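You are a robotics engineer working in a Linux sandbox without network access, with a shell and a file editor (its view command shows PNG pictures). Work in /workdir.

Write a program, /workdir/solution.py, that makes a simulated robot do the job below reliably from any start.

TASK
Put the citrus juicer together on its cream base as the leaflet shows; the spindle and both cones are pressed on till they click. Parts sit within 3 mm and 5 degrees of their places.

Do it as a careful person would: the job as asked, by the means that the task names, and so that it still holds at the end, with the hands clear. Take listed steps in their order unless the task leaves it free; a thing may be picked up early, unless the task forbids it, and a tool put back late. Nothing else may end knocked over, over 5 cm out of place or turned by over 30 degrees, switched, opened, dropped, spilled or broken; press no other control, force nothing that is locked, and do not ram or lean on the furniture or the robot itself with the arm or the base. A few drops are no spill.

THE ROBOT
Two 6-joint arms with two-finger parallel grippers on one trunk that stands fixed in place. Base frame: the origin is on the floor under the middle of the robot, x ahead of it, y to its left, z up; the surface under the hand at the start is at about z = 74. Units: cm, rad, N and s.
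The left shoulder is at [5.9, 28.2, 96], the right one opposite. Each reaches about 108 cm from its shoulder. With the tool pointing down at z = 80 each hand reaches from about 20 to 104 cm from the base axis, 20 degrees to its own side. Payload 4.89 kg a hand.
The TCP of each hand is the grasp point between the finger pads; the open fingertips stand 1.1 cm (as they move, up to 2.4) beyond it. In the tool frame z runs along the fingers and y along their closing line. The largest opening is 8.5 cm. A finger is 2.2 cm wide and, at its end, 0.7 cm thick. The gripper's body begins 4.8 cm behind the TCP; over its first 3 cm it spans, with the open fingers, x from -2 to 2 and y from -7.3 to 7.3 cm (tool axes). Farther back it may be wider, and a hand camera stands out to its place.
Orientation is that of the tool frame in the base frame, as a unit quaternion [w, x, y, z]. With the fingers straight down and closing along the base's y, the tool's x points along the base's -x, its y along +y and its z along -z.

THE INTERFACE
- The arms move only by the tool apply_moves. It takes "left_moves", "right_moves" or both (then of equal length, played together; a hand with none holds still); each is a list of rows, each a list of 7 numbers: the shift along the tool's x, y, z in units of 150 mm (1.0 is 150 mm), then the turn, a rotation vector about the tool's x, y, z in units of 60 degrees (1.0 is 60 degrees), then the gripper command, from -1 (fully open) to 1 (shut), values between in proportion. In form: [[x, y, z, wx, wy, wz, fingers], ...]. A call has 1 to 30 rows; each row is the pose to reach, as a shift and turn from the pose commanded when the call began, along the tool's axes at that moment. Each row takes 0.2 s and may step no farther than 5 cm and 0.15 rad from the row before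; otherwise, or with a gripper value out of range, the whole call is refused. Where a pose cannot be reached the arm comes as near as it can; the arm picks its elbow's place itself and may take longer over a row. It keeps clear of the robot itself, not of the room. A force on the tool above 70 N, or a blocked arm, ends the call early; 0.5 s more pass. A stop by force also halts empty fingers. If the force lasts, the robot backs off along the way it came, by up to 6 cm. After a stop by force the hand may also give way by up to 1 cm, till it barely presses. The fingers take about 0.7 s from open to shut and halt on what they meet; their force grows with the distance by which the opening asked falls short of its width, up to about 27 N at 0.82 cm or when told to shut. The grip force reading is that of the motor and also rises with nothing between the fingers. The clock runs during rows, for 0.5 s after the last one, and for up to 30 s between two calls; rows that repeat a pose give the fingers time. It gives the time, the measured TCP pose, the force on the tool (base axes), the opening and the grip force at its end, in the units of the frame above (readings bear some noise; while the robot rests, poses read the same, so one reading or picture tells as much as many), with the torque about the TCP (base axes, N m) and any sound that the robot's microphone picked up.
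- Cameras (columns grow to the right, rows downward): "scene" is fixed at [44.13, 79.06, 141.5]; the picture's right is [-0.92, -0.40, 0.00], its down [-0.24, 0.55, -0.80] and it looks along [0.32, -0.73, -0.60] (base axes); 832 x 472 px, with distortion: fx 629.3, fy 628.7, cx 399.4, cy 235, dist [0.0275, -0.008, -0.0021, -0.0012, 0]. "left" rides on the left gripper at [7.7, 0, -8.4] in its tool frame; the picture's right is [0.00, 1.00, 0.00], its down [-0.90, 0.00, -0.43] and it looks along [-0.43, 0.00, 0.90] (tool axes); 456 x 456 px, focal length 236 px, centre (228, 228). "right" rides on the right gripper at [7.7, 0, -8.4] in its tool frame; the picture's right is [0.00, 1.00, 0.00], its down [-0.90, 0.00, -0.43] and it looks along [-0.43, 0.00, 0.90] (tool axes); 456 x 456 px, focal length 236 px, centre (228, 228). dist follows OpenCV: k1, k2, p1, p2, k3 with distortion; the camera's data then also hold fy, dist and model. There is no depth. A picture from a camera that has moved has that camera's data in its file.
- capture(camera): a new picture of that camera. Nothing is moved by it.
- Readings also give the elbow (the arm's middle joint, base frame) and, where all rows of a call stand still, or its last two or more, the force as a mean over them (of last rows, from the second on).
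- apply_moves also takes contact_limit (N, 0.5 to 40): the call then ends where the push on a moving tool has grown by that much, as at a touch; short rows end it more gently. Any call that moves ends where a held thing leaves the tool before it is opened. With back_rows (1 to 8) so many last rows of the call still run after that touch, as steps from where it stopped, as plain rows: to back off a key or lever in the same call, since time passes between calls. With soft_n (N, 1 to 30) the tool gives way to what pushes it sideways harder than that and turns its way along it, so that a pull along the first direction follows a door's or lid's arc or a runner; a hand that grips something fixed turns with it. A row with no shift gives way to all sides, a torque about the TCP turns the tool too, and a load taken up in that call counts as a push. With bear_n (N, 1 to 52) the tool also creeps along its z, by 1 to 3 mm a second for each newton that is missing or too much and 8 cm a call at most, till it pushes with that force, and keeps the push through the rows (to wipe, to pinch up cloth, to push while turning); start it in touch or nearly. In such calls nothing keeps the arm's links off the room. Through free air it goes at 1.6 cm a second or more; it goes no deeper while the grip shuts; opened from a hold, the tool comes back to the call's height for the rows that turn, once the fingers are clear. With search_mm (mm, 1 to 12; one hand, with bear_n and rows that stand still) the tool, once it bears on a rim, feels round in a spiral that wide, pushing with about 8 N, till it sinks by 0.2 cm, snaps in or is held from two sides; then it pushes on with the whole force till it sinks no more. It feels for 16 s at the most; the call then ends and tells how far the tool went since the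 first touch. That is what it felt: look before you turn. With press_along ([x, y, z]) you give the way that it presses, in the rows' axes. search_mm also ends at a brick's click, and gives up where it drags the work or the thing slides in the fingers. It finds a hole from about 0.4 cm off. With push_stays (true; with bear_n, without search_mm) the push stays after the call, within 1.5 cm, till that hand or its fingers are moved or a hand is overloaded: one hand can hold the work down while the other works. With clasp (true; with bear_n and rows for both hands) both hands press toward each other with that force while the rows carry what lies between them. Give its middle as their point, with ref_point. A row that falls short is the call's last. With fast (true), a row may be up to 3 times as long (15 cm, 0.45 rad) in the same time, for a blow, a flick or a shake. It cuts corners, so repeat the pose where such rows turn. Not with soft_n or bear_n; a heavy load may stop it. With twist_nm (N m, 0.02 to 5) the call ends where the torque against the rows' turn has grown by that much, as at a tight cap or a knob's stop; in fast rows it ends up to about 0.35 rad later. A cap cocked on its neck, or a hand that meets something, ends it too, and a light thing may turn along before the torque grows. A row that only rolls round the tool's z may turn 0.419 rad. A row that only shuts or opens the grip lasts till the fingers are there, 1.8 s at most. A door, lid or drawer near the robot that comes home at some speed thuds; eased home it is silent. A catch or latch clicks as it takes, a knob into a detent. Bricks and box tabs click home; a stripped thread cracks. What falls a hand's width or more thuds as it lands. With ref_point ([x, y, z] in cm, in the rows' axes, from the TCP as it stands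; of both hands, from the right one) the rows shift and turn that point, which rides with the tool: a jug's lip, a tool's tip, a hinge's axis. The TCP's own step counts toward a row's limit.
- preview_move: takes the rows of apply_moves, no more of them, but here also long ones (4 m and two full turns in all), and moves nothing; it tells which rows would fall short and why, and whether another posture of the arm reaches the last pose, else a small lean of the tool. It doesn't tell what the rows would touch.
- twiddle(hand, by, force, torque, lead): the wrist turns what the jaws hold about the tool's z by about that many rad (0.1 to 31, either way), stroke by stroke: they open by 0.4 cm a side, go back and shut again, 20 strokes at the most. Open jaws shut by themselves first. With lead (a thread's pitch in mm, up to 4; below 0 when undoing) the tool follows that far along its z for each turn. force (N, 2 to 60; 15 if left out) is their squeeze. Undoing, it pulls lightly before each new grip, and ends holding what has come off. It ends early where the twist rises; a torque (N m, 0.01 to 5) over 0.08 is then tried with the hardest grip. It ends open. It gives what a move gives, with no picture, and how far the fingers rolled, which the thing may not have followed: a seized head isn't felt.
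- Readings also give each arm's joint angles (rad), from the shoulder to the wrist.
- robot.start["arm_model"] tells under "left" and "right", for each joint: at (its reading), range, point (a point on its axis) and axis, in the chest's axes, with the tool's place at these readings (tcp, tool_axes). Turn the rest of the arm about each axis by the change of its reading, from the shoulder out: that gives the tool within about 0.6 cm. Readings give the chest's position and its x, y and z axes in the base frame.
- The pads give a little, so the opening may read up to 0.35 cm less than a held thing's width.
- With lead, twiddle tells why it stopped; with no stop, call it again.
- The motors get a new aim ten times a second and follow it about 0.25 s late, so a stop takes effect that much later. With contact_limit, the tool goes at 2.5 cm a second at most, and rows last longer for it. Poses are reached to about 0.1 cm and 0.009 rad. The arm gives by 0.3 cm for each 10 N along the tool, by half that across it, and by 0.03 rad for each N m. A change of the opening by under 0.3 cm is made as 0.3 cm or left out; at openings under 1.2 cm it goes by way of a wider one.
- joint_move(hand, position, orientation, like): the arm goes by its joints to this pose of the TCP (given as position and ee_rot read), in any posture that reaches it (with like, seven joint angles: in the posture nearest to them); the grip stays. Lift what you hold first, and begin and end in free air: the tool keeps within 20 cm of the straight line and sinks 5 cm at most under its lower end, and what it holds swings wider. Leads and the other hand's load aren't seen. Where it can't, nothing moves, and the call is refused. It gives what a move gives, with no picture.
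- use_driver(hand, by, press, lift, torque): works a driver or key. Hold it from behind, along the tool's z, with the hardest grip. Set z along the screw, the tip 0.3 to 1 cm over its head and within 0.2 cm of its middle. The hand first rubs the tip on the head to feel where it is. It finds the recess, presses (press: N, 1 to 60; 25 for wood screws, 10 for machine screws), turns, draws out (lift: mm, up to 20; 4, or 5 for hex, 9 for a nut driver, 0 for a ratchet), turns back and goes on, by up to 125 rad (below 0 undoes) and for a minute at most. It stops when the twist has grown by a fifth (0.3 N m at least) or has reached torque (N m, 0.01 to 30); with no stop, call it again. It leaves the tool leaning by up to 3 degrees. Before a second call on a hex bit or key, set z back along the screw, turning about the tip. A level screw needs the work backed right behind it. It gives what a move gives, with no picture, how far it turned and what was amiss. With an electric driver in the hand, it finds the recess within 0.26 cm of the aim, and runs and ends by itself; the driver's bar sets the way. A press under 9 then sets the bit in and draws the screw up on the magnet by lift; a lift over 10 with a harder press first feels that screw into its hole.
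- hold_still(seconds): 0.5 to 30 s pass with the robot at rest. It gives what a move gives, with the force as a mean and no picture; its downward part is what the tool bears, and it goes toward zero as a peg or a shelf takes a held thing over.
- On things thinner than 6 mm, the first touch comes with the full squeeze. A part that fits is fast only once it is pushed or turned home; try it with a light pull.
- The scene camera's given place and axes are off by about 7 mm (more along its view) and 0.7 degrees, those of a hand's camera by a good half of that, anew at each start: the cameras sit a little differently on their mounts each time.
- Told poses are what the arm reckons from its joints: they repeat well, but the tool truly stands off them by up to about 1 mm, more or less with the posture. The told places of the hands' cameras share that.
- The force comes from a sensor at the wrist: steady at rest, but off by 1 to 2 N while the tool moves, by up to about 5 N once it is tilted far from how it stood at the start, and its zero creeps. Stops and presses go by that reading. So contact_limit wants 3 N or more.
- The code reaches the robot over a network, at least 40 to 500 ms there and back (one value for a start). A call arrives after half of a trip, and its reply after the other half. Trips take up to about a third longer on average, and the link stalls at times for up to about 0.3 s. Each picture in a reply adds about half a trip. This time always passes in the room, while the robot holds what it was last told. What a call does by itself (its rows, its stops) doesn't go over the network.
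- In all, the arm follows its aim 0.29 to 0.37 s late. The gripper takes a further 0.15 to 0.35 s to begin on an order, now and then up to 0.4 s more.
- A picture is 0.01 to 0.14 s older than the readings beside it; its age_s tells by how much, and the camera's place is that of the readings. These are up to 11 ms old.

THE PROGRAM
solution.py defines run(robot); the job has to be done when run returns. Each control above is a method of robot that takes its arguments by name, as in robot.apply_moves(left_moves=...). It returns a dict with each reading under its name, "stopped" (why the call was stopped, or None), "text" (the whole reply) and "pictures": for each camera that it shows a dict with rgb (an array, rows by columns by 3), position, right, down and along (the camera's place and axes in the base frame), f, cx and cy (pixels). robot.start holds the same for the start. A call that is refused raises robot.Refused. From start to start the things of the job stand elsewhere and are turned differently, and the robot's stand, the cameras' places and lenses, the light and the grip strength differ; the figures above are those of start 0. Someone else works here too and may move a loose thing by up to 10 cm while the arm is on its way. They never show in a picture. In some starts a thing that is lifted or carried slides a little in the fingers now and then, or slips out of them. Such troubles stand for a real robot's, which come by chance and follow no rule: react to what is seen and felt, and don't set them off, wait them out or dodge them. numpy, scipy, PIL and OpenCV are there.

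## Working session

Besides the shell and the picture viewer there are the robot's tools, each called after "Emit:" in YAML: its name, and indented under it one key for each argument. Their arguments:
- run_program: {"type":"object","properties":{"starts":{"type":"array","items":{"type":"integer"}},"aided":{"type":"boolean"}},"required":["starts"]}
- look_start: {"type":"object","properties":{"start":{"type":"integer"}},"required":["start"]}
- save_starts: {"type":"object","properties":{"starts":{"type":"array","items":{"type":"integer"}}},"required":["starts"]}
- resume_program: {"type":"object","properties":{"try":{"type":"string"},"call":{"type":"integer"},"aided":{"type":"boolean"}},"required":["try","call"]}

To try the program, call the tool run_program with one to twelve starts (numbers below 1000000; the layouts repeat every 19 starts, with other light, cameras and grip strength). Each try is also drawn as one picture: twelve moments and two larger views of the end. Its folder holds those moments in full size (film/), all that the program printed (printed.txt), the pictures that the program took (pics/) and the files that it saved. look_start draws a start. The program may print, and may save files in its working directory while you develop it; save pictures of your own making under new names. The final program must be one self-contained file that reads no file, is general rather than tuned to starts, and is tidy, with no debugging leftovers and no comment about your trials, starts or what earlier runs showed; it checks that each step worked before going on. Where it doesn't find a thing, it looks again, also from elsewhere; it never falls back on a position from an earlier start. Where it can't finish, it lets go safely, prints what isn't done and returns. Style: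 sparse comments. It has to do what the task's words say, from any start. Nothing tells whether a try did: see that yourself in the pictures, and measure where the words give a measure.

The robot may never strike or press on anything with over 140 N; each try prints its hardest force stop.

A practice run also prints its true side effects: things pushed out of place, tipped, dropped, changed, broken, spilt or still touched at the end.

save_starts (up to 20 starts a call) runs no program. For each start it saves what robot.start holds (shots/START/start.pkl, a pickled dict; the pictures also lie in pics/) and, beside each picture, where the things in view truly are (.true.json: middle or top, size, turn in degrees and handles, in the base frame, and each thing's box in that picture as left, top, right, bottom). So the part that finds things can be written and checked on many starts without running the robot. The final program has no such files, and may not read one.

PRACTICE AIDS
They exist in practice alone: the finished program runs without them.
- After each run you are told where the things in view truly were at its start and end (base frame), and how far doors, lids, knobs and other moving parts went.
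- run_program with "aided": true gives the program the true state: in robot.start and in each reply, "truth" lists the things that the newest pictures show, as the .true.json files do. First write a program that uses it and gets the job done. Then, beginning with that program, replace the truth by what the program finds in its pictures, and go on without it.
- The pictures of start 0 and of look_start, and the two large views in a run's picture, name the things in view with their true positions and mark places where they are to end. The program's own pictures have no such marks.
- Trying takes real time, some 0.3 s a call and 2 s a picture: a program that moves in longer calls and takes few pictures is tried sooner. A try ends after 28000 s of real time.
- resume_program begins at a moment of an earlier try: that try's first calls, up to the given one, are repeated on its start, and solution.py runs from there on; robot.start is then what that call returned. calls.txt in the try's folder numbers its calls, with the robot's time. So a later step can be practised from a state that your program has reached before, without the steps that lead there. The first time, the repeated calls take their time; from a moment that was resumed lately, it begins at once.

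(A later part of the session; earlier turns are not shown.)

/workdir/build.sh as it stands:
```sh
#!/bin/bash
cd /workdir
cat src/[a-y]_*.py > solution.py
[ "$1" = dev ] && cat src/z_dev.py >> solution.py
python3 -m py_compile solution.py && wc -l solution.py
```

Emit:
run_program:
  starts: [100,101,102,103,104,105,106,107,108,109,110,111]

```text
start 100: the program ran to its end; ended at 555 s after 281 calls; force stops 0; side effects: none; picture: runs/036_start100/film.png
truly, at the start (base frame, cm): juicer base middle [72.6, 5.1, 78.6], turned -87.0 degrees; juice jug middle [87.4, 44.3, 77.2], turned -85.0 degrees; fine sieve middle [82.6, 23.2, 75.2], turned -178.0 degrees; pulp basket middle [71.2, -12.8, 75.7], turned -87.0 degrees; pulp paddle middle [67.0, -38.3, 75.6], turned 40.0 degrees; dome lid middle [88.6, -27.8, 79.0], turned 102.0 degrees; drive spindle middle [64.7, 34.2, 80.0], turned -104.0 degrees; small cone middle [54.1, -20.3, 75.8], turned 44.0 degrees; large cone middle [88.9, -1.4, 76.8], turned -127.0 degrees; spindle block middle [64.7, 34.2, 75.7], turned -104.0 degrees
truly, at the end (base frame, cm): juicer base middle [72.6, 5.1, 78.6], turned -87.0 degrees; juice jug middle [72.5, 2.9, 84.2], turned -88.0 degrees; fine sieve middle [72.5, 5.0, 86.7], turned 162.0 degrees; pulp basket middle [72.5, 5.0, 88.0], turned -88.0 degrees; pulp paddle middle [73.5, 5.6, 88.7], turned 30.0 degrees; dome lid middle [72.5, 5.1, 93.9], turned 132.0 degrees; small cone middle [72.6, 5.1, 92.2], turned 64.0 degrees; large cone middle [72.6, 5.1, 93.4], turned -127.0 degrees; spindle block middle [64.7, 34.2, 75.7], turned -104.0 degrees
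jug: it is not where it was

start 101: the program ran to its end; ended at 635 s after 298 calls; force stops 0; side effects: none; picture: runs/036_start101/film.png
truly, at the start (base frame, cm): juicer base middle [72.2, -4.1, 78.6], turned -91.0 degrees; juice jug middle [92.1, 24.3, 77.2], turned 88.0 degrees; fine sieve middle [75.4, 16.9, 75.2], turned -88.0 degrees; pulp basket middle [77.2, -21.8, 75.7], turned -5.0 degrees; pulp paddle middle [68.2, -40.1, 75.6], turned 135.0 degrees; dome lid middle [86.6, -46.3, 79.0], turned -116.0 degrees; drive spindle middle [61.3, 13.7, 80.0], turned -90.0 degrees; small cone middle [91.4, -14.2, 75.8], turned 50.0 degrees; large cone middle [93.4, -0.2, 76.8], turned 11.0 degrees; spindle block middle [61.3, 13.7, 75.7], turned -90.0 degrees
truly, at the end (base frame, cm): juicer base middle [72.2, -4.1, 78.6], turned -91.0 degrees; juice jug middle [72.2, -6.3, 84.2], turned -90.0 degrees; fine sieve middle [72.3, -4.1, 86.7], turned -122.0 degrees; pulp basket middle [72.3, -4.1, 88.0], turned 24.0 degrees; pulp paddle middle [71.3, -3.5, 88.7], turned 150.0 degrees; dome lid middle [72.3, -4.2, 93.9], turned -86.0 degrees; large cone middle [72.2, -4.1, 93.4], turned 10.0 degrees
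sieve: it is not where it was

start 102: the program ran to its end; ended at 504 s after 257 calls; force stops 0; side effects: none; picture: runs/036_start102/film.png
truly, at the start (base frame, cm): juicer base middle [62.1, 0.2, 78.6], turned 87.0 degrees; juice jug middle [84.3, 34.5, 77.2], turned 92.0 degrees; fine sieve middle [67.2, 17.4, 75.2], turned -98.0 degrees; pulp basket middle [75.0, -17.1, 75.7], turned 11.0 degrees; pulp paddle middle [79.9, -35.0, 75.6], turned -150.0 degrees; dome lid middle [95.5, -32.5, 79.0], turned 92.0 degrees; drive spindle middle [58.6, 31.6, 80.0], turned -60.0 degrees; small cone middle [82.1, 8.2, 75.8], turned -139.0 degrees; large cone middle [88.1, -0.8, 76.8], turned -23.0 degrees; spindle block middle [58.6, 31.6, 75.7], turned -60.0 degrees
truly, at the end (base frame, cm): juicer base middle [62.1, 0.2, 78.6], turned 87.0 degrees; juice jug middle [62.1, -2.0, 84.2], turned -90.0 degrees; fine sieve middle [62.1, 0.2, 86.7], turned -118.0 degrees; pulp basket middle [62.1, 0.2, 88.0], turned 31.0 degrees; pulp paddle middle [62.1, -0.9, 88.7], turned -90.0 degrees; dome lid middle [62.1, 0.2, 93.9], turned 121.0 degrees; small cone middle [62.1, 0.2, 92.2], turned -158.0 degrees; spindle block middle [58.6, 31.5, 75.7], turned -60.0 degrees

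start 103: the program ran to its end; ended at 418 s after 257 calls; force stops 0; side effects: none; picture: runs/036_start103/film.png
truly, at the start (base frame, cm): juicer base middle [79.2, -1.9, 78.6], turned -78.0 degrees; juice jug middle [96.3, 21.7, 77.2], turned 80.0 degrees; fine sieve middle [80.5, 17.5, 75.2], turned -90.0 degrees; pulp basket middle [68.6, -24.4, 75.7], turned 30.0 degrees; pulp paddle middle [80.0, -43.1, 75.6], turned -52.0 degrees; dome lid middle [96.5, -27.9, 79.0], turned -89.0 degrees; drive spindle middle [66.5, 29.1, 80.0], turned -59.0 degrees; small cone middle [98.1, -13.8, 75.8], turned -59.0 degrees; large cone middle [59.9, 8.0, 76.8], turned 179.0 degrees; spindle block middle [66.5, 29.1, 75.7], turned -59.0 degrees
truly, at the end (base frame, cm): juicer base middle [79.2, -1.9, 78.6], turned -78.0 degrees; juice jug middle [79.1, -4.1, 84.2], turned -92.0 degrees; fine sieve middle [79.2, -1.9, 86.7], turned -100.0 degrees; pulp basket middle [79.1, -1.9, 88.0], turned 50.0 degrees; pulp paddle middle [80.2, -1.4, 88.7], turned 29.0 degrees; dome lid middle [79.1, -1.9, 93.9], turned -69.0 degrees; drive spindle middle [79.2, -1.9, 86.5], turned -79.0 degrees; small cone middle [79.2, -1.9, 92.2], turned -79.0 degrees; large cone middle [79.2, -1.9, 93.4], turned 170.0 degrees; spindle block middle [66.5, 29.1, 75.7], turned -59.0 degrees

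start 104: the program ran to its end; ended at 507 s after 280 calls; force stops 0; side effects: none; picture: runs/036_start104/film.png
truly, at the start (base frame, cm): juicer base middle [80.4, 9.6, 78.6], turned -85.0 degrees; juice jug middle [93.6, 46.2, 77.2], turned 100.0 degrees; fine sieve middle [69.1, 27.4, 75.2], turned 90.0 degrees; pulp basket middle [80.9, -10.9, 75.7], turned -98.0 degrees; pulp paddle middle [65.0, -24.7, 75.6], turned 70.0 degrees; dome lid middle [90.3, -32.3, 79.0], turned -13.0 degrees; drive spindle middle [69.7, 42.5, 80.0], turned -96.0 degrees; small cone middle [95.3, -2.1, 75.8], turned 59.0 degrees; large cone middle [102.6, 12.7, 76.8], turned -4.0 degrees; spindle block middle [69.7, 42.5, 75.7], turned -96.0 degrees
truly, at the end (base frame, cm): juicer base middle [80.4, 9.6, 78.6], turned -85.0 degrees; juice jug middle [80.3, 7.4, 84.2], turned -92.0 degrees; fine sieve middle [80.3, 9.6, 86.7], turned 80.0 degrees; pulp basket middle [80.3, 9.6, 88.0], turned -68.0 degrees; pulp paddle middle [79.4, 10.1, 88.7], turned 151.0 degrees; dome lid middle [80.3, 9.6, 93.9], turned 17.0 degrees; large cone middle [80.4, 9.6, 93.4], turned 6.0 degrees; spindle block middle [69.7, 42.5, 75.7], turned -96.0 degrees

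start 105: the program ran to its end; ended at 471 s after 258 calls; force stops 0; side effects: none; picture: runs/036_start105/film.png
truly, at the start (base frame, cm): juicer base middle [71.7, -1.4, 78.6], turned -88.0 degrees; juice jug middle [89.3, 40.3, 77.2], turned -134.0 degrees; fine sieve middle [66.0, 18.0, 75.2], turned -86.0 degrees; pulp basket middle [72.8, -19.6, 75.7], turned 171.0 degrees; pulp paddle middle [93.9, -13.4, 75.6], turned 166.0 degrees; dome lid middle [91.4, -29.4, 79.0], turned -83.0 degrees; drive spindle middle [67.7, 31.4, 80.0], turned -113.0 degrees; small cone middle [88.8, 0.2, 75.8], turned 161.0 degrees; large cone middle [78.9, 21.8, 76.8], turned 165.0 degrees; spindle block middle [67.7, 31.4, 75.7], turned -113.0 degrees
truly, at the end (base frame, cm): juicer base middle [71.7, -1.4, 78.6], turned -88.0 degrees; juice jug middle [71.7, -3.6, 84.2], turned -90.0 degrees; fine sieve middle [71.7, -1.4, 86.7], turned -96.0 degrees; pulp basket middle [71.7, -1.4, 88.0], turned 140.0 degrees; pulp paddle middle [70.8, -0.8, 88.7], turned 151.0 degrees; dome lid middle [71.7, -1.5, 93.9], turned -62.0 degrees; large cone middle [71.7, -1.4, 93.4], turned 159.0 degrees; spindle block middle [67.7, 31.4, 75.7], turned -113.0 degrees

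start 106: the program ran to its end; ended at 541 s after 281 calls; force stops 0; side effects: none; picture: runs/036_start106/film.png
truly, at the start (base frame, cm): juicer base middle [75.0, 4.9, 78.6], turned -89.0 degrees; juice jug middle [89.2, 43.6, 77.2], turned 120.0 degrees; fine sieve middle [67.6, 25.1, 75.2], turned 88.0 degrees; pulp basket middle [69.1, -12.3, 75.7], turned 78.0 degrees; pulp paddle middle [75.6, -29.1, 75.6], turned -179.0 degrees; dome lid middle [92.0, -24.0, 79.0], turned -94.0 degrees; drive spindle middle [72.5, 38.4, 80.0], turned -94.0 degrees; small cone middle [96.3, 5.2, 75.8], turned -19.0 degrees; large cone middle [92.9, -3.1, 76.8], turned 85.0 degrees; spindle block middle [72.5, 38.4, 75.7], turned -94.0 degrees
truly, at the end (base frame, cm): juicer base middle [75.1, 4.9, 78.6], turned -89.0 degrees; juice jug middle [75.1, 2.7, 84.2], turned -92.0 degrees; pulp basket middle [75.1, 5.0, 88.0], turned 88.0 degrees; pulp paddle middle [74.0, 5.5, 88.7], turned 149.0 degrees; dome lid middle [74.9, 5.0, 93.9], turned -74.0 degrees; small cone middle [75.1, 4.9, 92.2], turned 9.0 degrees; large cone middle [75.1, 4.9, 93.4], turned 82.0 degrees; spindle block middle [72.5, 38.4, 75.7], turned -94.0 degrees

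start 107: the program ran to its end; ended at 425 s after 260 calls; force stops 0; side effects: none; picture: runs/036_start107/film.png
truly, at the start (base frame, cm): juicer base middle [66.8, -5.8, 78.6], turned -179.0 degrees; juice jug middle [86.4, 25.1, 77.2], turned 98.0 degrees; fine sieve middle [67.4, 12.7, 75.2], turned 180.0 degrees; pulp basket middle [69.0, -22.5, 75.7], turned 1.0 degrees; pulp paddle middle [63.0, -39.6, 75.6], turned 26.0 degrees; dome lid middle [79.1, -46.7, 79.0], turned 90.0 degrees; drive spindle middle [60.5, 25.7, 80.0], turned -113.0 degrees; small cone middle [88.1, -6.9, 75.8], turned -173.0 degrees; large cone middle [79.2, 4.1, 76.8], turned 92.0 degrees; spindle block middle [60.5, 25.7, 75.7], turned -113.0 degrees
truly, at the end (base frame, cm): juicer base middle [66.8, -5.8, 78.6], turned -179.0 degrees; juice jug middle [66.6, -8.0, 84.2], turned -97.0 degrees; pulp basket middle [66.8, -5.8, 88.0], turned 51.0 degrees; pulp paddle middle [67.8, -5.2, 88.7], turned 30.0 degrees; dome lid middle [66.8, -5.7, 93.9], turned 120.0 degrees; large cone middle [66.8, -5.8, 93.4], turned 72.0 degrees; spindle block middle [60.5, 25.7, 75.7], turned -113.0 degrees

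start 108: the program ran to its end; ended at 503 s after 257 calls; force stops 0; side effects: none; picture: runs/036_start108/film.png
truly, at the start (base frame, cm): juicer base middle [76.0, 0.0, 78.6], turned -90.0 degrees; juice jug middle [88.3, 39.1, 77.2], turned 162.0 degrees; fine sieve middle [71.3, 17.3, 75.2], turned -171.0 degrees; pulp basket middle [63.5, -17.4, 75.7], turned 89.0 degrees; pulp paddle middle [79.2, -29.2, 75.6], turned -67.0 degrees; dome lid middle [96.7, -33.7, 79.0], turned 105.0 degrees; drive spindle middle [65.8, 30.9, 80.0], turned -93.0 degrees; small cone middle [93.3, -7.0, 75.8], turned -17.0 degrees; large cone middle [92.0, 12.2, 76.8], turned -137.0 degrees; spindle block middle [65.8, 30.9, 75.7], turned -93.0 degrees
truly, at the end (base frame, cm): juicer base middle [76.0, 0.0, 78.6], turned -90.0 degrees; juice jug middle [75.9, -2.1, 84.2], turned -92.0 degrees; fine sieve middle [76.1, 0.0, 86.7], turned 179.0 degrees; pulp basket middle [76.0, 0.0, 88.0], turned 99.0 degrees; pulp paddle middle [76.0, -1.1, 88.7], turned -90.0 degrees; dome lid middle [76.0, 0.0, 93.9], turned 125.0 degrees; large cone middle [76.0, 0.0, 93.4], turned -147.0 degrees; spindle block middle [65.8, 30.9, 75.7], turned -93.0 degrees

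start 109: the program ran to its end; ended at 478 s after 259 calls; force stops 0; side effects: none; picture: runs/036_start109/film.png
truly, at the start (base frame, cm): juicer base middle [69.6, 4.7, 78.6], turned -179.0 degrees; juice jug middle [87.4, 43.5, 77.2], turned 102.0 degrees; fine sieve middle [84.1, 22.8, 75.2], turned -110.0 degrees; pulp basket middle [65.9, -16.4, 75.7], turned 3.0 degrees; pulp paddle middle [63.6, -31.9, 75.6], turned 37.0 degrees; dome lid middle [91.0, -18.2, 79.0], turned -85.0 degrees; drive spindle middle [62.4, 26.9, 80.0], turned -103.0 degrees; small cone middle [94.3, 3.9, 75.8], turned 99.0 degrees; large cone middle [84.8, -2.5, 76.8], turned -91.0 degrees; spindle block middle [62.4, 26.9, 75.7], turned -103.0 degrees
truly, at the end (base frame, cm): juicer base middle [69.6, 4.7, 78.6], turned -179.0 degrees; juice jug middle [69.5, 2.5, 84.2], turned -92.0 degrees; fine sieve middle [69.6, 4.7, 86.7], turned -130.0 degrees; pulp basket middle [69.6, 4.7, 88.0], turned 23.0 degrees; pulp paddle middle [70.6, 5.2, 88.7], turned 30.0 degrees; dome lid middle [69.6, 4.7, 93.9], turned -65.0 degrees; small cone middle [69.6, 4.7, 92.2], turned 99.0 degrees; large cone middle [69.6, 4.7, 93.4], turned -81.0 degrees; spindle block middle [62.4, 26.9, 75.7], turned -103.0 degrees

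start 110: the program ran to its end; ended at 404 s after 255 calls; force stops 0; side effects: none; picture: runs/036_start110/film.png
truly, at the start (base frame, cm): juicer base middle [69.9, -4.7, 78.6], turned -84.0 degrees; juice jug middle [87.0, 21.8, 77.2], turned 81.0 degrees; fine sieve middle [70.5, 12.5, 75.2], turned -90.0 degrees; pulp basket middle [73.6, -23.7, 75.7], turned -64.0 degrees; pulp paddle middle [50.2, -33.1, 75.6], turned 51.0 degrees; dome lid middle [86.6, -45.2, 79.0], turned 92.0 degrees; drive spindle middle [65.1, 24.7, 80.0], turned -89.0 degrees; small cone middle [87.4, -8.1, 75.8], turned 109.0 degrees; large cone middle [53.0, 9.0, 76.8], turned 173.0 degrees; spindle block middle [65.1, 24.7, 75.7], turned -89.0 degrees
truly, at the end (base frame, cm): juicer base middle [69.9, -4.7, 78.6], turned -84.0 degrees; juice jug middle [69.9, -6.8, 84.2], turned -91.0 degrees; fine sieve middle [70.0, -4.6, 86.7], turned -100.0 degrees; pulp basket middle [69.9, -4.6, 88.0], turned -34.0 degrees; pulp paddle middle [70.9, -4.1, 88.7], turned 30.0 degrees; dome lid middle [69.9, -4.7, 93.9], turned 122.0 degrees; drive spindle middle [69.9, -4.7, 86.5], turned -119.0 degrees; small cone middle [69.9, -4.7, 92.2], turned 100.0 degrees; large cone middle [69.9, -4.7, 93.4], turned 153.0 degrees

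start 111: the program ran to its end; ended at 530 s after 280 calls; force stops 0; side effects: none; picture: runs/036_start111/film.png
truly, at the start (base frame, cm): juicer base middle [77.9, 4.1, 78.6], turned -87.0 degrees; juice jug middle [94.9, 37.8, 77.2], turned 87.0 degrees; fine sieve middle [70.4, 24.0, 75.2], turned 177.0 degrees; pulp basket middle [74.9, -15.8, 75.7], turned -100.0 degrees; pulp paddle middle [76.7, -34.2, 75.6], turned 153.0 degrees; dome lid middle [99.4, -23.4, 79.0], turned -73.0 degrees; drive spindle middle [75.9, 38.1, 80.0], turned -92.0 degrees; small cone middle [92.1, 1.5, 75.8], turned -18.0 degrees; large cone middle [91.9, 23.0, 76.8], turned -87.0 degrees; spindle block middle [75.9, 38.1, 75.7], turned -92.0 degrees
truly, at the end (base frame, cm): juicer base middle [77.9, 4.1, 78.6], turned -87.0 degrees; juice jug middle [77.9, 1.9, 84.2], turned -91.0 degrees; fine sieve middle [77.8, 4.1, 86.7], turned 158.0 degrees; pulp basket middle [77.9, 4.1, 88.0], turned -94.0 degrees; pulp paddle middle [77.0, 4.7, 88.7], turned 150.0 degrees; dome lid middle [77.9, 4.1, 93.9], turned -63.0 degrees; large cone middle [77.9, 4.1, 93.4], turned -110.0 degrees
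```

View /workdir/runs/036_start102/film.png

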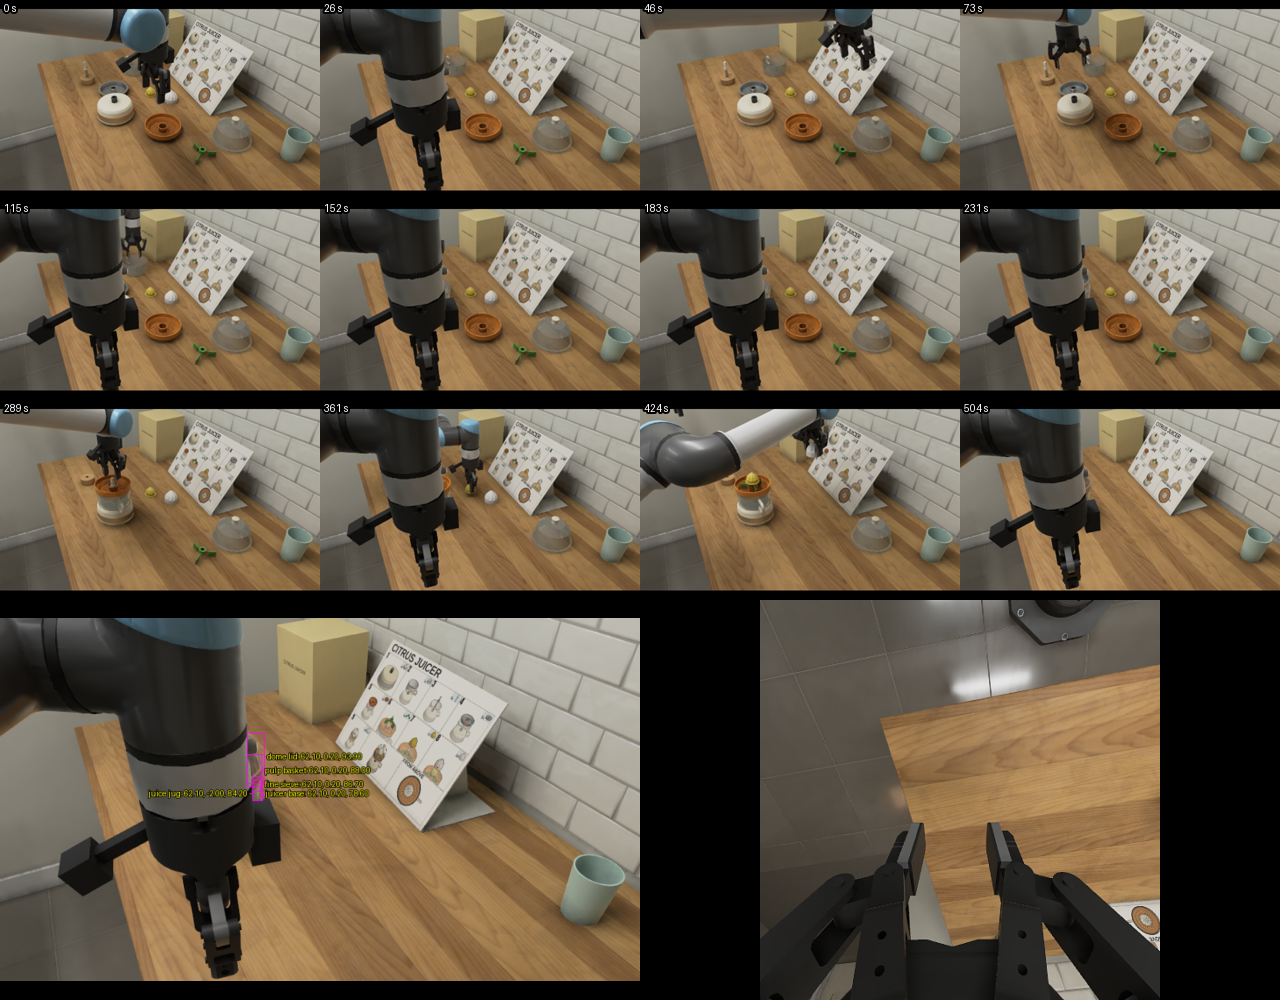

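```bash
cd /workdir && cp solution.py tmp/solution_036.py && ls runs/036_start102 runs/036_start102/film && ls runs/036_start102/pics | tail -4
```

```text
runs/036_start102:
calls.txt
film
film.png
pics
printed.txt
solution.py

runs/036_start102/film:
00_0s.png
01_26s.png
02_46s.png
03_73s.png
04_115s.png
05_152s.png
06_183s.png
07_231s.png
08_289s.png
09_361s.png
10_424s.png
11_504s.png
287_right.json
287_right.png
295_right.json
295_right.png
```

```bash
cd /workdir && python3 - <<'P'
import glob,cv2,numpy as np
ims=[]
for r in range(100,112):
    f=sorted(glob.glob(f'runs/036_start{r}/pics/*.png'))[-1]
    im=cv2.imread(f)[::-1,::-1][60:420,48:408].copy(); im=cv2.resize(im,(300,300),interpolation=cv2.INTER_AREA); cv2.putText(im,str(r),(4,290),0,0.6,(0,255,255),2); ims.append(im)
cv2.imwrite('tmp/m.png',np.vstack([np.hstack(ims[i:i+4]) for i in (0,4,8)]))
P
cat runs/036_start102/calls.txt | tail -3
```

```text
255 498.0 s capture
256 499.5 s apply_moves
257 503.3 s apply_moves
```

View /workdir/tmp/m.png

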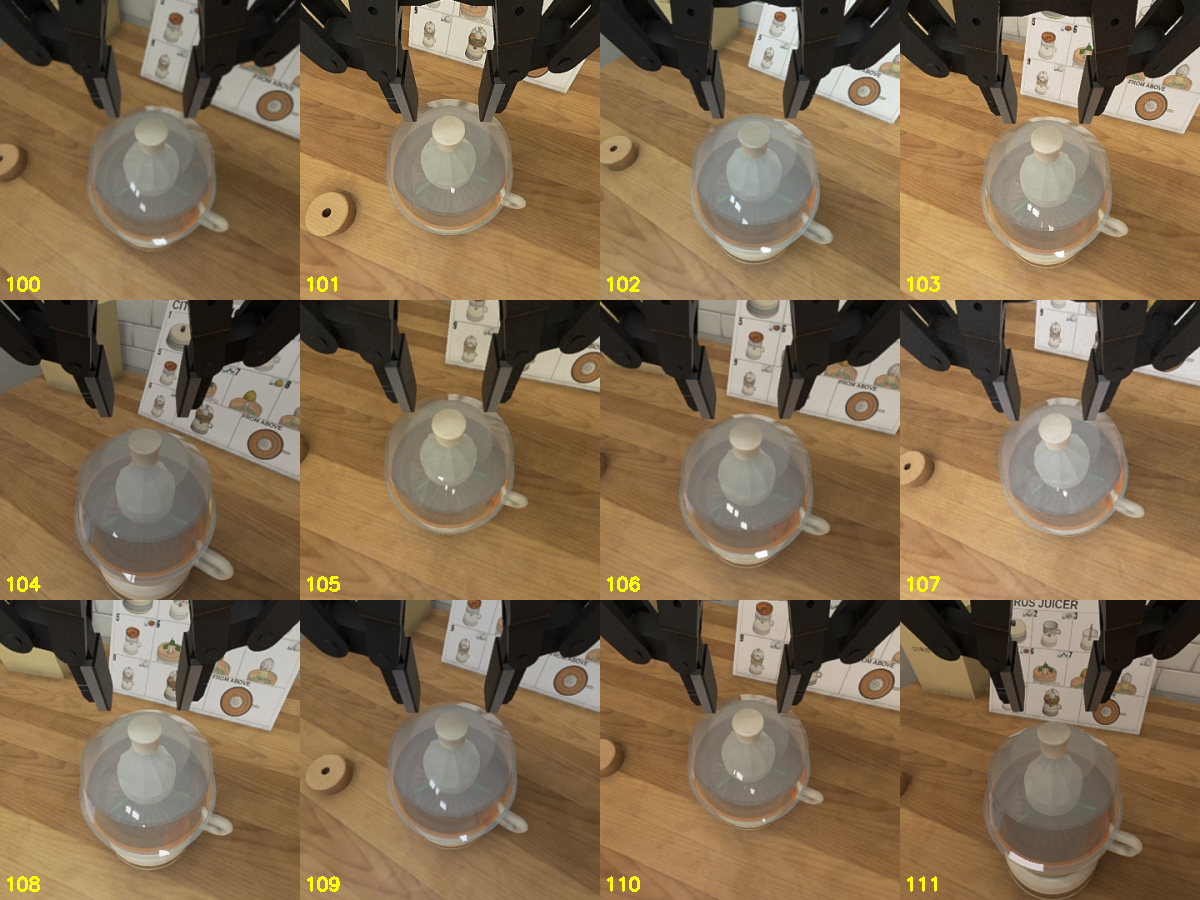

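Emit:
look_start:
  start: 107

```text
t: 0.0
left_position: [61.39, 20.21, 103.23]
left_ee_rot: [0.0, 0.001, 1.0, 0.0]
left_ft_force: [0.0, 0.0, 0.0]
left_moment: [0.0, 0.0, 0.0]
left_finger_gap: 8.52
left_gripper_force: 0.0
left_joint angles: [0.148, 0.239, 0.0, 1.588, 1.826, 1.571, 0.147]
left_elbow: [15.81, 39.8, 137.3]
right_position: [66.2, -28.43, 105.78]
right_ee_rot: [0.0, 0.0, 1.0, -0.001]
right_ft_force: [0.0, 0.0, 0.0]
right_moment: [0.0, 0.0, 0.0]
right_finger_gap: 8.52
right_gripper_force: 0.1
right_joint angles: [0.003, 0.278, 0.0, 1.47, 1.747, 1.573, 0.003]
right_elbow: [17.72, -41.31, 136.9]
chest position: [0.01, -0.01, 95.99]
chest axes: [[1.0, -0.0002, 0.0], [0.0002, 1.0, 0.0], [0.0, 0.0, 1.0]]
pictures: runs/037_start107/pics/000_scene.png, runs/037_start107/pics/000_right.png, runs/037_start107/pics/000_left.png
```

View /workdir/runs/037_start107/pics/000_scene.png

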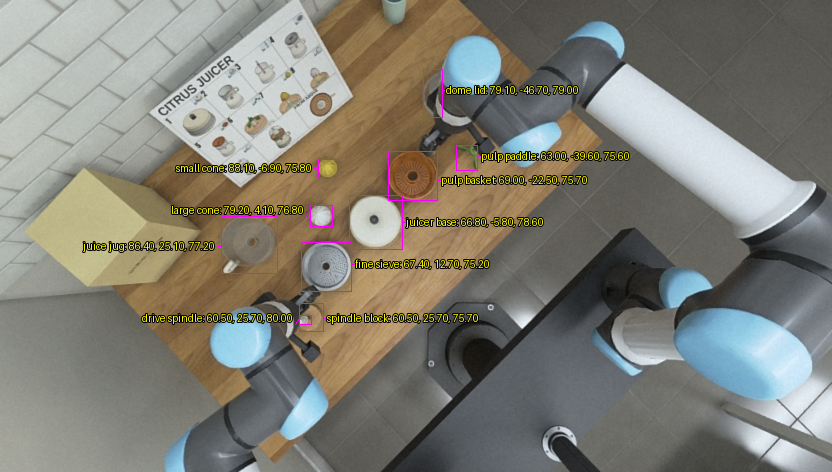

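```bash
cd /workdir && ./build.sh dev
```

```text
1483 solution.py
```

Emit:
run_program:
  starts: [112,113,114,115,116,117,118,119,120,121,122,123]
  aided: true

```text
start 112: the program ran to its end; ended at 537 s after 289 calls; force stops 0; side effects: none; picture: runs/038_start112/film.png
truly, at the start (base frame, cm): juicer base middle [80.3, 5.1, 78.6], turned -93.0 degrees; juice jug middle [90.0, 38.5, 77.2], turned 81.0 degrees; fine sieve middle [80.5, 22.5, 75.2], turned -90.0 degrees; pulp basket middle [82.8, -14.6, 75.7], turned -86.0 degrees; pulp paddle middle [75.7, -35.5, 75.6], turned 0.0 degrees; dome lid middle [103.2, -32.9, 79.0], turned -116.0 degrees; drive spindle middle [75.1, 40.4, 80.0], turned -80.0 degrees; small cone middle [66.5, -7.9, 75.8], turned -84.0 degrees; large cone middle [61.5, 4.1, 76.8], turned -131.0 degrees; spindle block middle [75.1, 40.4, 75.7], turned -80.0 degrees
truly, at the end (base frame, cm): juicer base middle [80.3, 5.1, 78.6], turned -93.0 degrees; juice jug middle [80.2, 2.9, 84.2], turned -94.0 degrees; fine sieve middle [80.2, 5.1, 86.7], turned -110.0 degrees; pulp basket middle [80.3, 5.1, 88.0], turned -98.0 degrees; pulp paddle middle [81.3, 5.7, 88.7], turned 29.0 degrees; dome lid middle [80.3, 5.2, 93.9], turned -96.0 degrees; large cone middle [80.3, 5.1, 93.4], turned -139.0 degrees; spindle block middle [75.1, 40.4, 75.7], turned -80.0 degrees
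jug: it is not where it was

start 113: the program ran to its end; ended at 559 s after 331 calls; force stops 0; side effects: none; picture: runs/038_start113/film.png
truly, at the start (base frame, cm): juicer base middle [68.3, 5.1, 78.6], turned -91.0 degrees; juice jug middle [73.7, 48.5, 77.2], turned -4.0 degrees; fine sieve middle [70.5, 23.0, 75.2], turned -76.0 degrees; pulp basket middle [59.9, -12.7, 75.7], turned 8.0 degrees; pulp paddle middle [52.7, -30.6, 75.6], turned 179.0 degrees; dome lid middle [80.4, -32.0, 79.0], turned -22.0 degrees; drive spindle middle [57.1, 31.2, 80.0], turned -92.0 degrees; small cone middle [81.7, 5.8, 75.8], turned -105.0 degrees; large cone middle [88.5, 18.0, 76.8], turned 112.0 degrees; spindle block middle [57.1, 31.2, 75.7], turned -92.0 degrees
truly, at the end (base frame, cm): juicer base middle [68.3, 5.1, 78.6], turned -91.0 degrees; juice jug middle [68.4, 2.9, 84.2], turned -88.0 degrees; fine sieve middle [68.3, 5.1, 86.7], turned -96.0 degrees; pulp basket middle [68.4, 5.1, 88.0], turned 30.0 degrees; pulp paddle middle [67.4, 5.7, 88.7], turned 149.0 degrees; dome lid middle [68.3, 5.1, 93.9], turned 22.0 degrees; large cone middle [68.3, 5.1, 93.4], turned 102.0 degrees; spindle block middle [57.1, 31.2, 75.7], turned -92.0 degrees
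paddle: it slipped out of the hand
lid: it slipped out of the hand

start 114: the program ran to its end; ended at 503 s after 278 calls; force stops 0; side effects: none; picture: runs/038_start114/film.png
truly, at the start (base frame, cm): juicer base middle [76.0, 5.0, 78.6], turned -90.0 degrees; juice jug middle [87.1, 27.2, 77.2], turned -86.0 degrees; fine sieve middle [67.4, 24.4, 75.2], turned -112.0 degrees; pulp basket middle [78.0, -12.5, 75.7], turned -69.0 degrees; pulp paddle middle [66.9, -31.0, 75.6], turned 151.0 degrees; dome lid middle [88.5, -30.8, 79.0], turned -174.0 degrees; drive spindle middle [72.1, 40.1, 80.0], turned -83.0 degrees; small cone middle [50.1, -17.5, 75.8], turned 115.0 degrees; large cone middle [89.9, 3.3, 76.8], turned 24.0 degrees; spindle block middle [72.1, 40.1, 75.7], turned -83.0 degrees
truly, at the end (base frame, cm): juicer base middle [76.0, 5.0, 78.6], turned -90.0 degrees; juice jug middle [76.0, 2.8, 84.2], turned -88.0 degrees; fine sieve middle [76.0, 5.0, 86.7], turned -132.0 degrees; pulp basket middle [76.0, 5.0, 88.0], turned -109.0 degrees; pulp paddle middle [75.0, 5.6, 88.7], turned 149.0 degrees; dome lid middle [75.9, 4.9, 93.9], turned -145.0 degrees; large cone middle [76.0, 5.0, 93.4], turned 41.0 degrees; spindle block middle [72.1, 40.1, 75.7], turned -83.0 degrees

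start 115: the program ran to its end; ended at 653 s after 333 calls; force stops 0; side effects: none; picture: runs/038_start115/film.png
truly, at the start (base frame, cm): juicer base middle [76.2, 11.5, 78.6], turned -89.0 degrees; juice jug middle [91.3, 42.2, 77.2], turned 82.0 degrees; fine sieve middle [73.9, 30.1, 75.2], turned -90.0 degrees; pulp basket middle [59.5, -6.1, 75.7], turned -99.0 degrees; pulp paddle middle [72.6, -34.6, 75.6], turned 16.0 degrees; dome lid middle [91.2, -11.5, 79.0], turned 27.0 degrees; drive spindle middle [59.4, 36.8, 80.0], turned -58.0 degrees; small cone middle [85.7, 25.7, 75.8], turned -22.0 degrees; large cone middle [93.2, 8.6, 76.8], turned -85.0 degrees; spindle block middle [59.4, 36.8, 75.7], turned -58.0 degrees
truly, at the end (base frame, cm): juicer base middle [76.2, 11.5, 78.6], turned -89.0 degrees; juice jug middle [76.2, 9.3, 84.2], turned -92.0 degrees; fine sieve middle [76.2, 11.5, 86.7], turned -121.0 degrees; pulp basket middle [76.2, 11.5, 88.0], turned -78.0 degrees; pulp paddle middle [77.2, 12.1, 88.7], turned 30.0 degrees; dome lid middle [76.1, 11.5, 93.9], turned 47.0 degrees; large cone middle [76.2, 11.5, 93.4], turned -25.0 degrees
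sieve: it slipped out of the hand
paddle: it slipped out of the hand

start 116: the program ran to its end; ended at 406 s after 262 calls; force stops 0; side effects: none; picture: runs/038_start116/film.png
truly, at the start (base frame, cm): juicer base middle [71.1, -4.4, 78.6], turned -161.0 degrees; juice jug middle [88.2, 37.8, 77.2], turned 74.0 degrees; fine sieve middle [77.1, 17.3, 75.2], turned -95.0 degrees; pulp basket middle [54.7, -27.1, 75.7], turned 166.0 degrees; pulp paddle middle [75.0, -28.4, 75.6], turned -144.0 degrees; dome lid middle [91.0, -16.9, 79.0], turned -11.0 degrees; drive spindle middle [62.6, 19.9, 80.0], turned -93.0 degrees; small cone middle [93.0, 18.9, 75.8], turned 0.0 degrees; large cone middle [91.3, -0.5, 76.8], turned -149.0 degrees; spindle block middle [62.6, 19.9, 75.7], turned -93.0 degrees
truly, at the end (base frame, cm): juicer base middle [71.1, -4.4, 78.6], turned -161.0 degrees; juice jug middle [70.8, -6.6, 84.2], turned -96.0 degrees; fine sieve middle [71.1, -4.5, 86.7], turned -116.0 degrees; pulp basket middle [71.0, -4.4, 88.0], turned -171.0 degrees; pulp paddle middle [71.0, -5.6, 88.7], turned -91.0 degrees; dome lid middle [71.0, -4.3, 93.9], turned -1.0 degrees; large cone middle [71.1, -4.4, 93.4], turned -149.0 degrees

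start 117: the program ran to its end; ended at 717 s after 428 calls; force stops 0; side effects: none; picture: runs/038_start117/film.png
truly, at the start (base frame, cm): juicer base middle [81.0, 10.0, 78.6], turned -90.0 degrees; juice jug middle [94.5, 39.1, 77.2], turned 4.0 degrees; fine sieve middle [73.1, 27.3, 75.2], turned 90.0 degrees; pulp basket middle [77.8, -10.0, 75.7], turned 158.0 degrees; pulp paddle middle [71.5, -29.6, 75.6], turned 24.0 degrees; dome lid middle [98.2, -16.0, 79.0], turned -64.0 degrees; drive spindle middle [78.2, 40.9, 80.0], turned -99.0 degrees; small cone middle [100.6, 4.0, 75.8], turned 56.0 degrees; large cone middle [95.2, 24.2, 76.8], turned 170.0 degrees; spindle block middle [78.2, 40.9, 75.7], turned -99.0 degrees
truly, at the end (base frame, cm): juicer base middle [81.0, 10.0, 78.6], turned -90.0 degrees; juice jug middle [81.0, 7.8, 84.2], turned -90.0 degrees; fine sieve middle [80.9, 10.1, 86.7], turned 80.0 degrees; pulp basket middle [80.9, 10.1, 88.0], turned -172.0 degrees; pulp paddle middle [81.9, 10.5, 88.7], turned 31.0 degrees; dome lid middle [81.0, 10.0, 93.9], turned -24.0 degrees; large cone middle [81.0, 10.0, 93.4], turned 161.0 degrees
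jug: it slipped out of the hand
lid: it does not go in

start 118: the program ran to its end; ended at 488 s after 279 calls; force stops 0; side effects: none; picture: runs/038_start118/film.png
truly, at the start (base frame, cm): juicer base middle [72.6, -4.8, 78.6], turned -97.0 degrees; juice jug middle [86.9, 36.2, 77.2], turned 176.0 degrees; fine sieve middle [85.5, 14.1, 75.2], turned -20.0 degrees; pulp basket middle [77.6, -26.6, 75.7], turned -90.0 degrees; pulp paddle middle [71.2, -49.7, 75.6], turned -97.0 degrees; dome lid middle [96.3, -36.3, 79.0], turned -58.0 degrees; drive spindle middle [66.1, 16.1, 80.0], turned -66.0 degrees; small cone middle [64.6, -19.5, 75.8], turned 171.0 degrees; large cone middle [91.4, -6.1, 76.8], turned 176.0 degrees; spindle block middle [66.1, 16.1, 75.7], turned -66.0 degrees
truly, at the end (base frame, cm): juicer base middle [72.6, -4.8, 78.6], turned -97.0 degrees; juice jug middle [72.6, -7.1, 84.2], turned -90.0 degrees; fine sieve middle [72.6, -4.8, 86.7], turned -39.0 degrees; pulp basket middle [72.6, -4.8, 88.0], turned -70.0 degrees; pulp paddle middle [72.6, -5.9, 88.7], turned -89.0 degrees; dome lid middle [72.6, -4.7, 93.9], turned -38.0 degrees; drive spindle middle [72.6, -4.8, 86.5], turned -86.0 degrees; small cone middle [72.6, -4.8, 92.2], turned -159.0 degrees
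sieve: it is not where it was

start 119: the program ran to its end; ended at 432 s after 264 calls; force stops 0; side effects: none; picture: runs/038_start119/film.png
truly, at the start (base frame, cm): juicer base middle [72.6, 5.1, 78.6], turned -87.0 degrees; juice jug middle [87.4, 44.3, 77.2], turned -85.0 degrees; fine sieve middle [82.6, 23.2, 75.2], turned -178.0 degrees; pulp basket middle [71.2, -12.8, 75.7], turned -87.0 degrees; pulp paddle middle [67.0, -38.3, 75.6], turned 40.0 degrees; dome lid middle [88.6, -27.8, 79.0], turned 102.0 degrees; drive spindle middle [64.7, 34.2, 80.0], turned -104.0 degrees; small cone middle [54.1, -20.3, 75.8], turned 44.0 degrees; large cone middle [88.9, -1.4, 76.8], turned -127.0 degrees; spindle block middle [64.7, 34.2, 75.7], turned -104.0 degrees
truly, at the end (base frame, cm): juicer base middle [72.6, 5.1, 78.6], turned -87.0 degrees; juice jug middle [72.6, 3.0, 84.2], turned -89.0 degrees; fine sieve middle [72.6, 5.1, 86.7], turned 160.0 degrees; pulp basket middle [72.5, 5.1, 88.0], turned -87.0 degrees; pulp paddle middle [73.6, 5.7, 88.7], turned 30.0 degrees; dome lid middle [72.4, 5.0, 93.9], turned 134.0 degrees; small cone middle [72.6, 5.1, 92.2], turned 64.0 degrees; large cone middle [72.6, 5.1, 93.4], turned -127.0 degrees; spindle block middle [64.7, 34.2, 75.7], turned -104.0 degrees

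start 120: the program ran to its end; ended at 435 s after 266 calls; force stops 0; side effects: none; picture: runs/038_start120/film.png
truly, at the start (base frame, cm): juicer base middle [72.2, -4.1, 78.6], turned -91.0 degrees; juice jug middle [92.1, 24.3, 77.2], turned 88.0 degrees; fine sieve middle [75.4, 16.9, 75.2], turned -88.0 degrees; pulp basket middle [77.2, -21.8, 75.7], turned -5.0 degrees; pulp paddle middle [68.2, -40.1, 75.6], turned 135.0 degrees; dome lid middle [86.6, -46.3, 79.0], turned -116.0 degrees; drive spindle middle [61.3, 13.7, 80.0], turned -90.0 degrees; small cone middle [91.4, -14.2, 75.8], turned 50.0 degrees; large cone middle [93.4, -0.2, 76.8], turned 11.0 degrees; spindle block middle [61.3, 13.7, 75.7], turned -90.0 degrees
truly, at the end (base frame, cm): juicer base middle [72.2, -4.1, 78.6], turned -91.0 degrees; juice jug middle [72.2, -6.3, 84.2], turned -90.0 degrees; fine sieve middle [72.2, -4.1, 86.7], turned -108.0 degrees; pulp basket middle [72.2, -4.1, 88.0], turned 24.0 degrees; pulp paddle middle [71.3, -3.5, 88.7], turned 150.0 degrees; dome lid middle [72.1, -4.1, 93.9], turned -86.0 degrees; large cone middle [72.2, -4.1, 93.4], turned 11.0 degrees

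start 121: the program ran to its end; ended at 559 s after 321 calls; force stops 0; side effects: none; picture: runs/038_start121/film.png
truly, at the start (base frame, cm): juicer base middle [62.1, 0.2, 78.6], turned 87.0 degrees; juice jug middle [84.3, 34.5, 77.2], turned 92.0 degrees; fine sieve middle [67.2, 17.4, 75.2], turned -98.0 degrees; pulp basket middle [75.0, -17.1, 75.7], turned 11.0 degrees; pulp paddle middle [79.9, -35.0, 75.6], turned -150.0 degrees; dome lid middle [95.5, -32.5, 79.0], turned 92.0 degrees; drive spindle middle [58.6, 31.6, 80.0], turned -60.0 degrees; small cone middle [82.1, 8.2, 75.8], turned -139.0 degrees; large cone middle [88.1, -0.8, 76.8], turned -23.0 degrees; spindle block middle [58.6, 31.6, 75.7], turned -60.0 degrees
truly, at the end (base frame, cm): juicer base middle [62.1, 0.2, 78.6], turned 87.0 degrees; juice jug middle [62.2, -1.9, 84.2], turned -92.0 degrees; fine sieve middle [62.2, 0.3, 86.7], turned -102.0 degrees; pulp basket middle [62.2, 0.2, 88.0], turned 31.0 degrees; pulp paddle middle [62.2, -0.9, 88.7], turned -87.0 degrees; dome lid middle [62.2, 0.3, 93.9], turned 122.0 degrees; small cone middle [62.2, 0.2, 92.2], turned -157.0 degrees; large cone middle [62.2, 0.2, 93.4], turned -13.0 degrees; spindle block middle [58.6, 31.6, 75.7], turned -60.0 degrees
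sieve: it slipped out of the hand
paddle: it is not where it was

start 122: the program ran to its end; ended at 479 s after 291 calls; force stops 0; side effects: none; picture: runs/038_start122/film.png
truly, at the start (base frame, cm): juicer base middle [79.2, -1.9, 78.6], turned -78.0 degrees; juice jug middle [96.3, 21.7, 77.2], turned 80.0 degrees; fine sieve middle [80.5, 17.5, 75.2], turned -90.0 degrees; pulp basket middle [68.6, -24.4, 75.7], turned 30.0 degrees; pulp paddle middle [80.0, -43.1, 75.6], turned -52.0 degrees; dome lid middle [96.5, -27.9, 79.0], turned -89.0 degrees; drive spindle middle [66.5, 29.1, 80.0], turned -59.0 degrees; small cone middle [98.1, -13.8, 75.8], turned -59.0 degrees; large cone middle [59.9, 8.0, 76.8], turned 179.0 degrees; spindle block middle [66.5, 29.1, 75.7], turned -59.0 degrees
truly, at the end (base frame, cm): juicer base middle [79.2, -1.9, 78.6], turned -78.0 degrees; juice jug middle [79.1, -4.1, 84.2], turned -92.0 degrees; fine sieve middle [79.2, -1.9, 86.7], turned -102.0 degrees; pulp basket middle [79.2, -2.0, 88.0], turned 50.0 degrees; pulp paddle middle [80.1, -1.4, 88.7], turned 29.0 degrees; dome lid middle [79.2, -2.0, 93.9], turned -69.0 degrees; drive spindle middle [79.2, -1.9, 86.5], turned -78.0 degrees; small cone middle [79.2, -1.9, 92.2], turned -79.0 degrees; large cone middle [79.2, -1.9, 93.4], turned 170.0 degrees; spindle block middle [66.5, 29.1, 75.7], turned -59.0 degrees
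paddle: it slipped out of the hand

start 123: the program ran to its end; ended at 957 s after 488 calls; force stops 0; side effects: none; picture: runs/038_start123/film.png
truly, at the start (base frame, cm): juicer base middle [80.4, 9.6, 78.6], turned -85.0 degrees; juice jug middle [93.6, 46.2, 77.2], turned 100.0 degrees; fine sieve middle [69.1, 27.4, 75.2], turned 90.0 degrees; pulp basket middle [80.9, -10.9, 75.7], turned -98.0 degrees; pulp paddle middle [65.0, -24.7, 75.6], turned 70.0 degrees; dome lid middle [90.3, -32.3, 79.0], turned -13.0 degrees; drive spindle middle [69.7, 42.5, 80.0], turned -96.0 degrees; small cone middle [95.3, -2.1, 75.8], turned 59.0 degrees; large cone middle [102.6, 12.7, 76.8], turned -4.0 degrees; spindle block middle [69.7, 42.5, 75.7], turned -96.0 degrees
truly, at the end (base frame, cm): juicer base middle [70.9, 9.1, 78.6], turned -85.0 degrees; juice jug middle [70.9, 6.9, 84.2], turned -92.0 degrees; fine sieve middle [70.9, 9.1, 86.7], turned 91.0 degrees; pulp basket middle [70.9, 9.0, 88.0], turned -78.0 degrees; pulp paddle middle [69.9, 9.6, 88.7], turned 149.0 degrees; dome lid middle [70.9, 9.1, 93.9], turned 17.0 degrees; drive spindle middle [70.9, 9.1, 86.5], turned -121.0 degrees; small cone middle [70.9, 9.1, 92.2], turned 133.0 degrees; large cone middle [70.9, 9.1, 93.4], turned -21.0 degrees; spindle block middle [69.7, 42.5, 75.7], turned -96.0 degrees
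sieve: it slipped out of the hand
paddle: it slipped out of the hand
small cone: it slipped out of the hand
small cone: it slipped out of the hand
```

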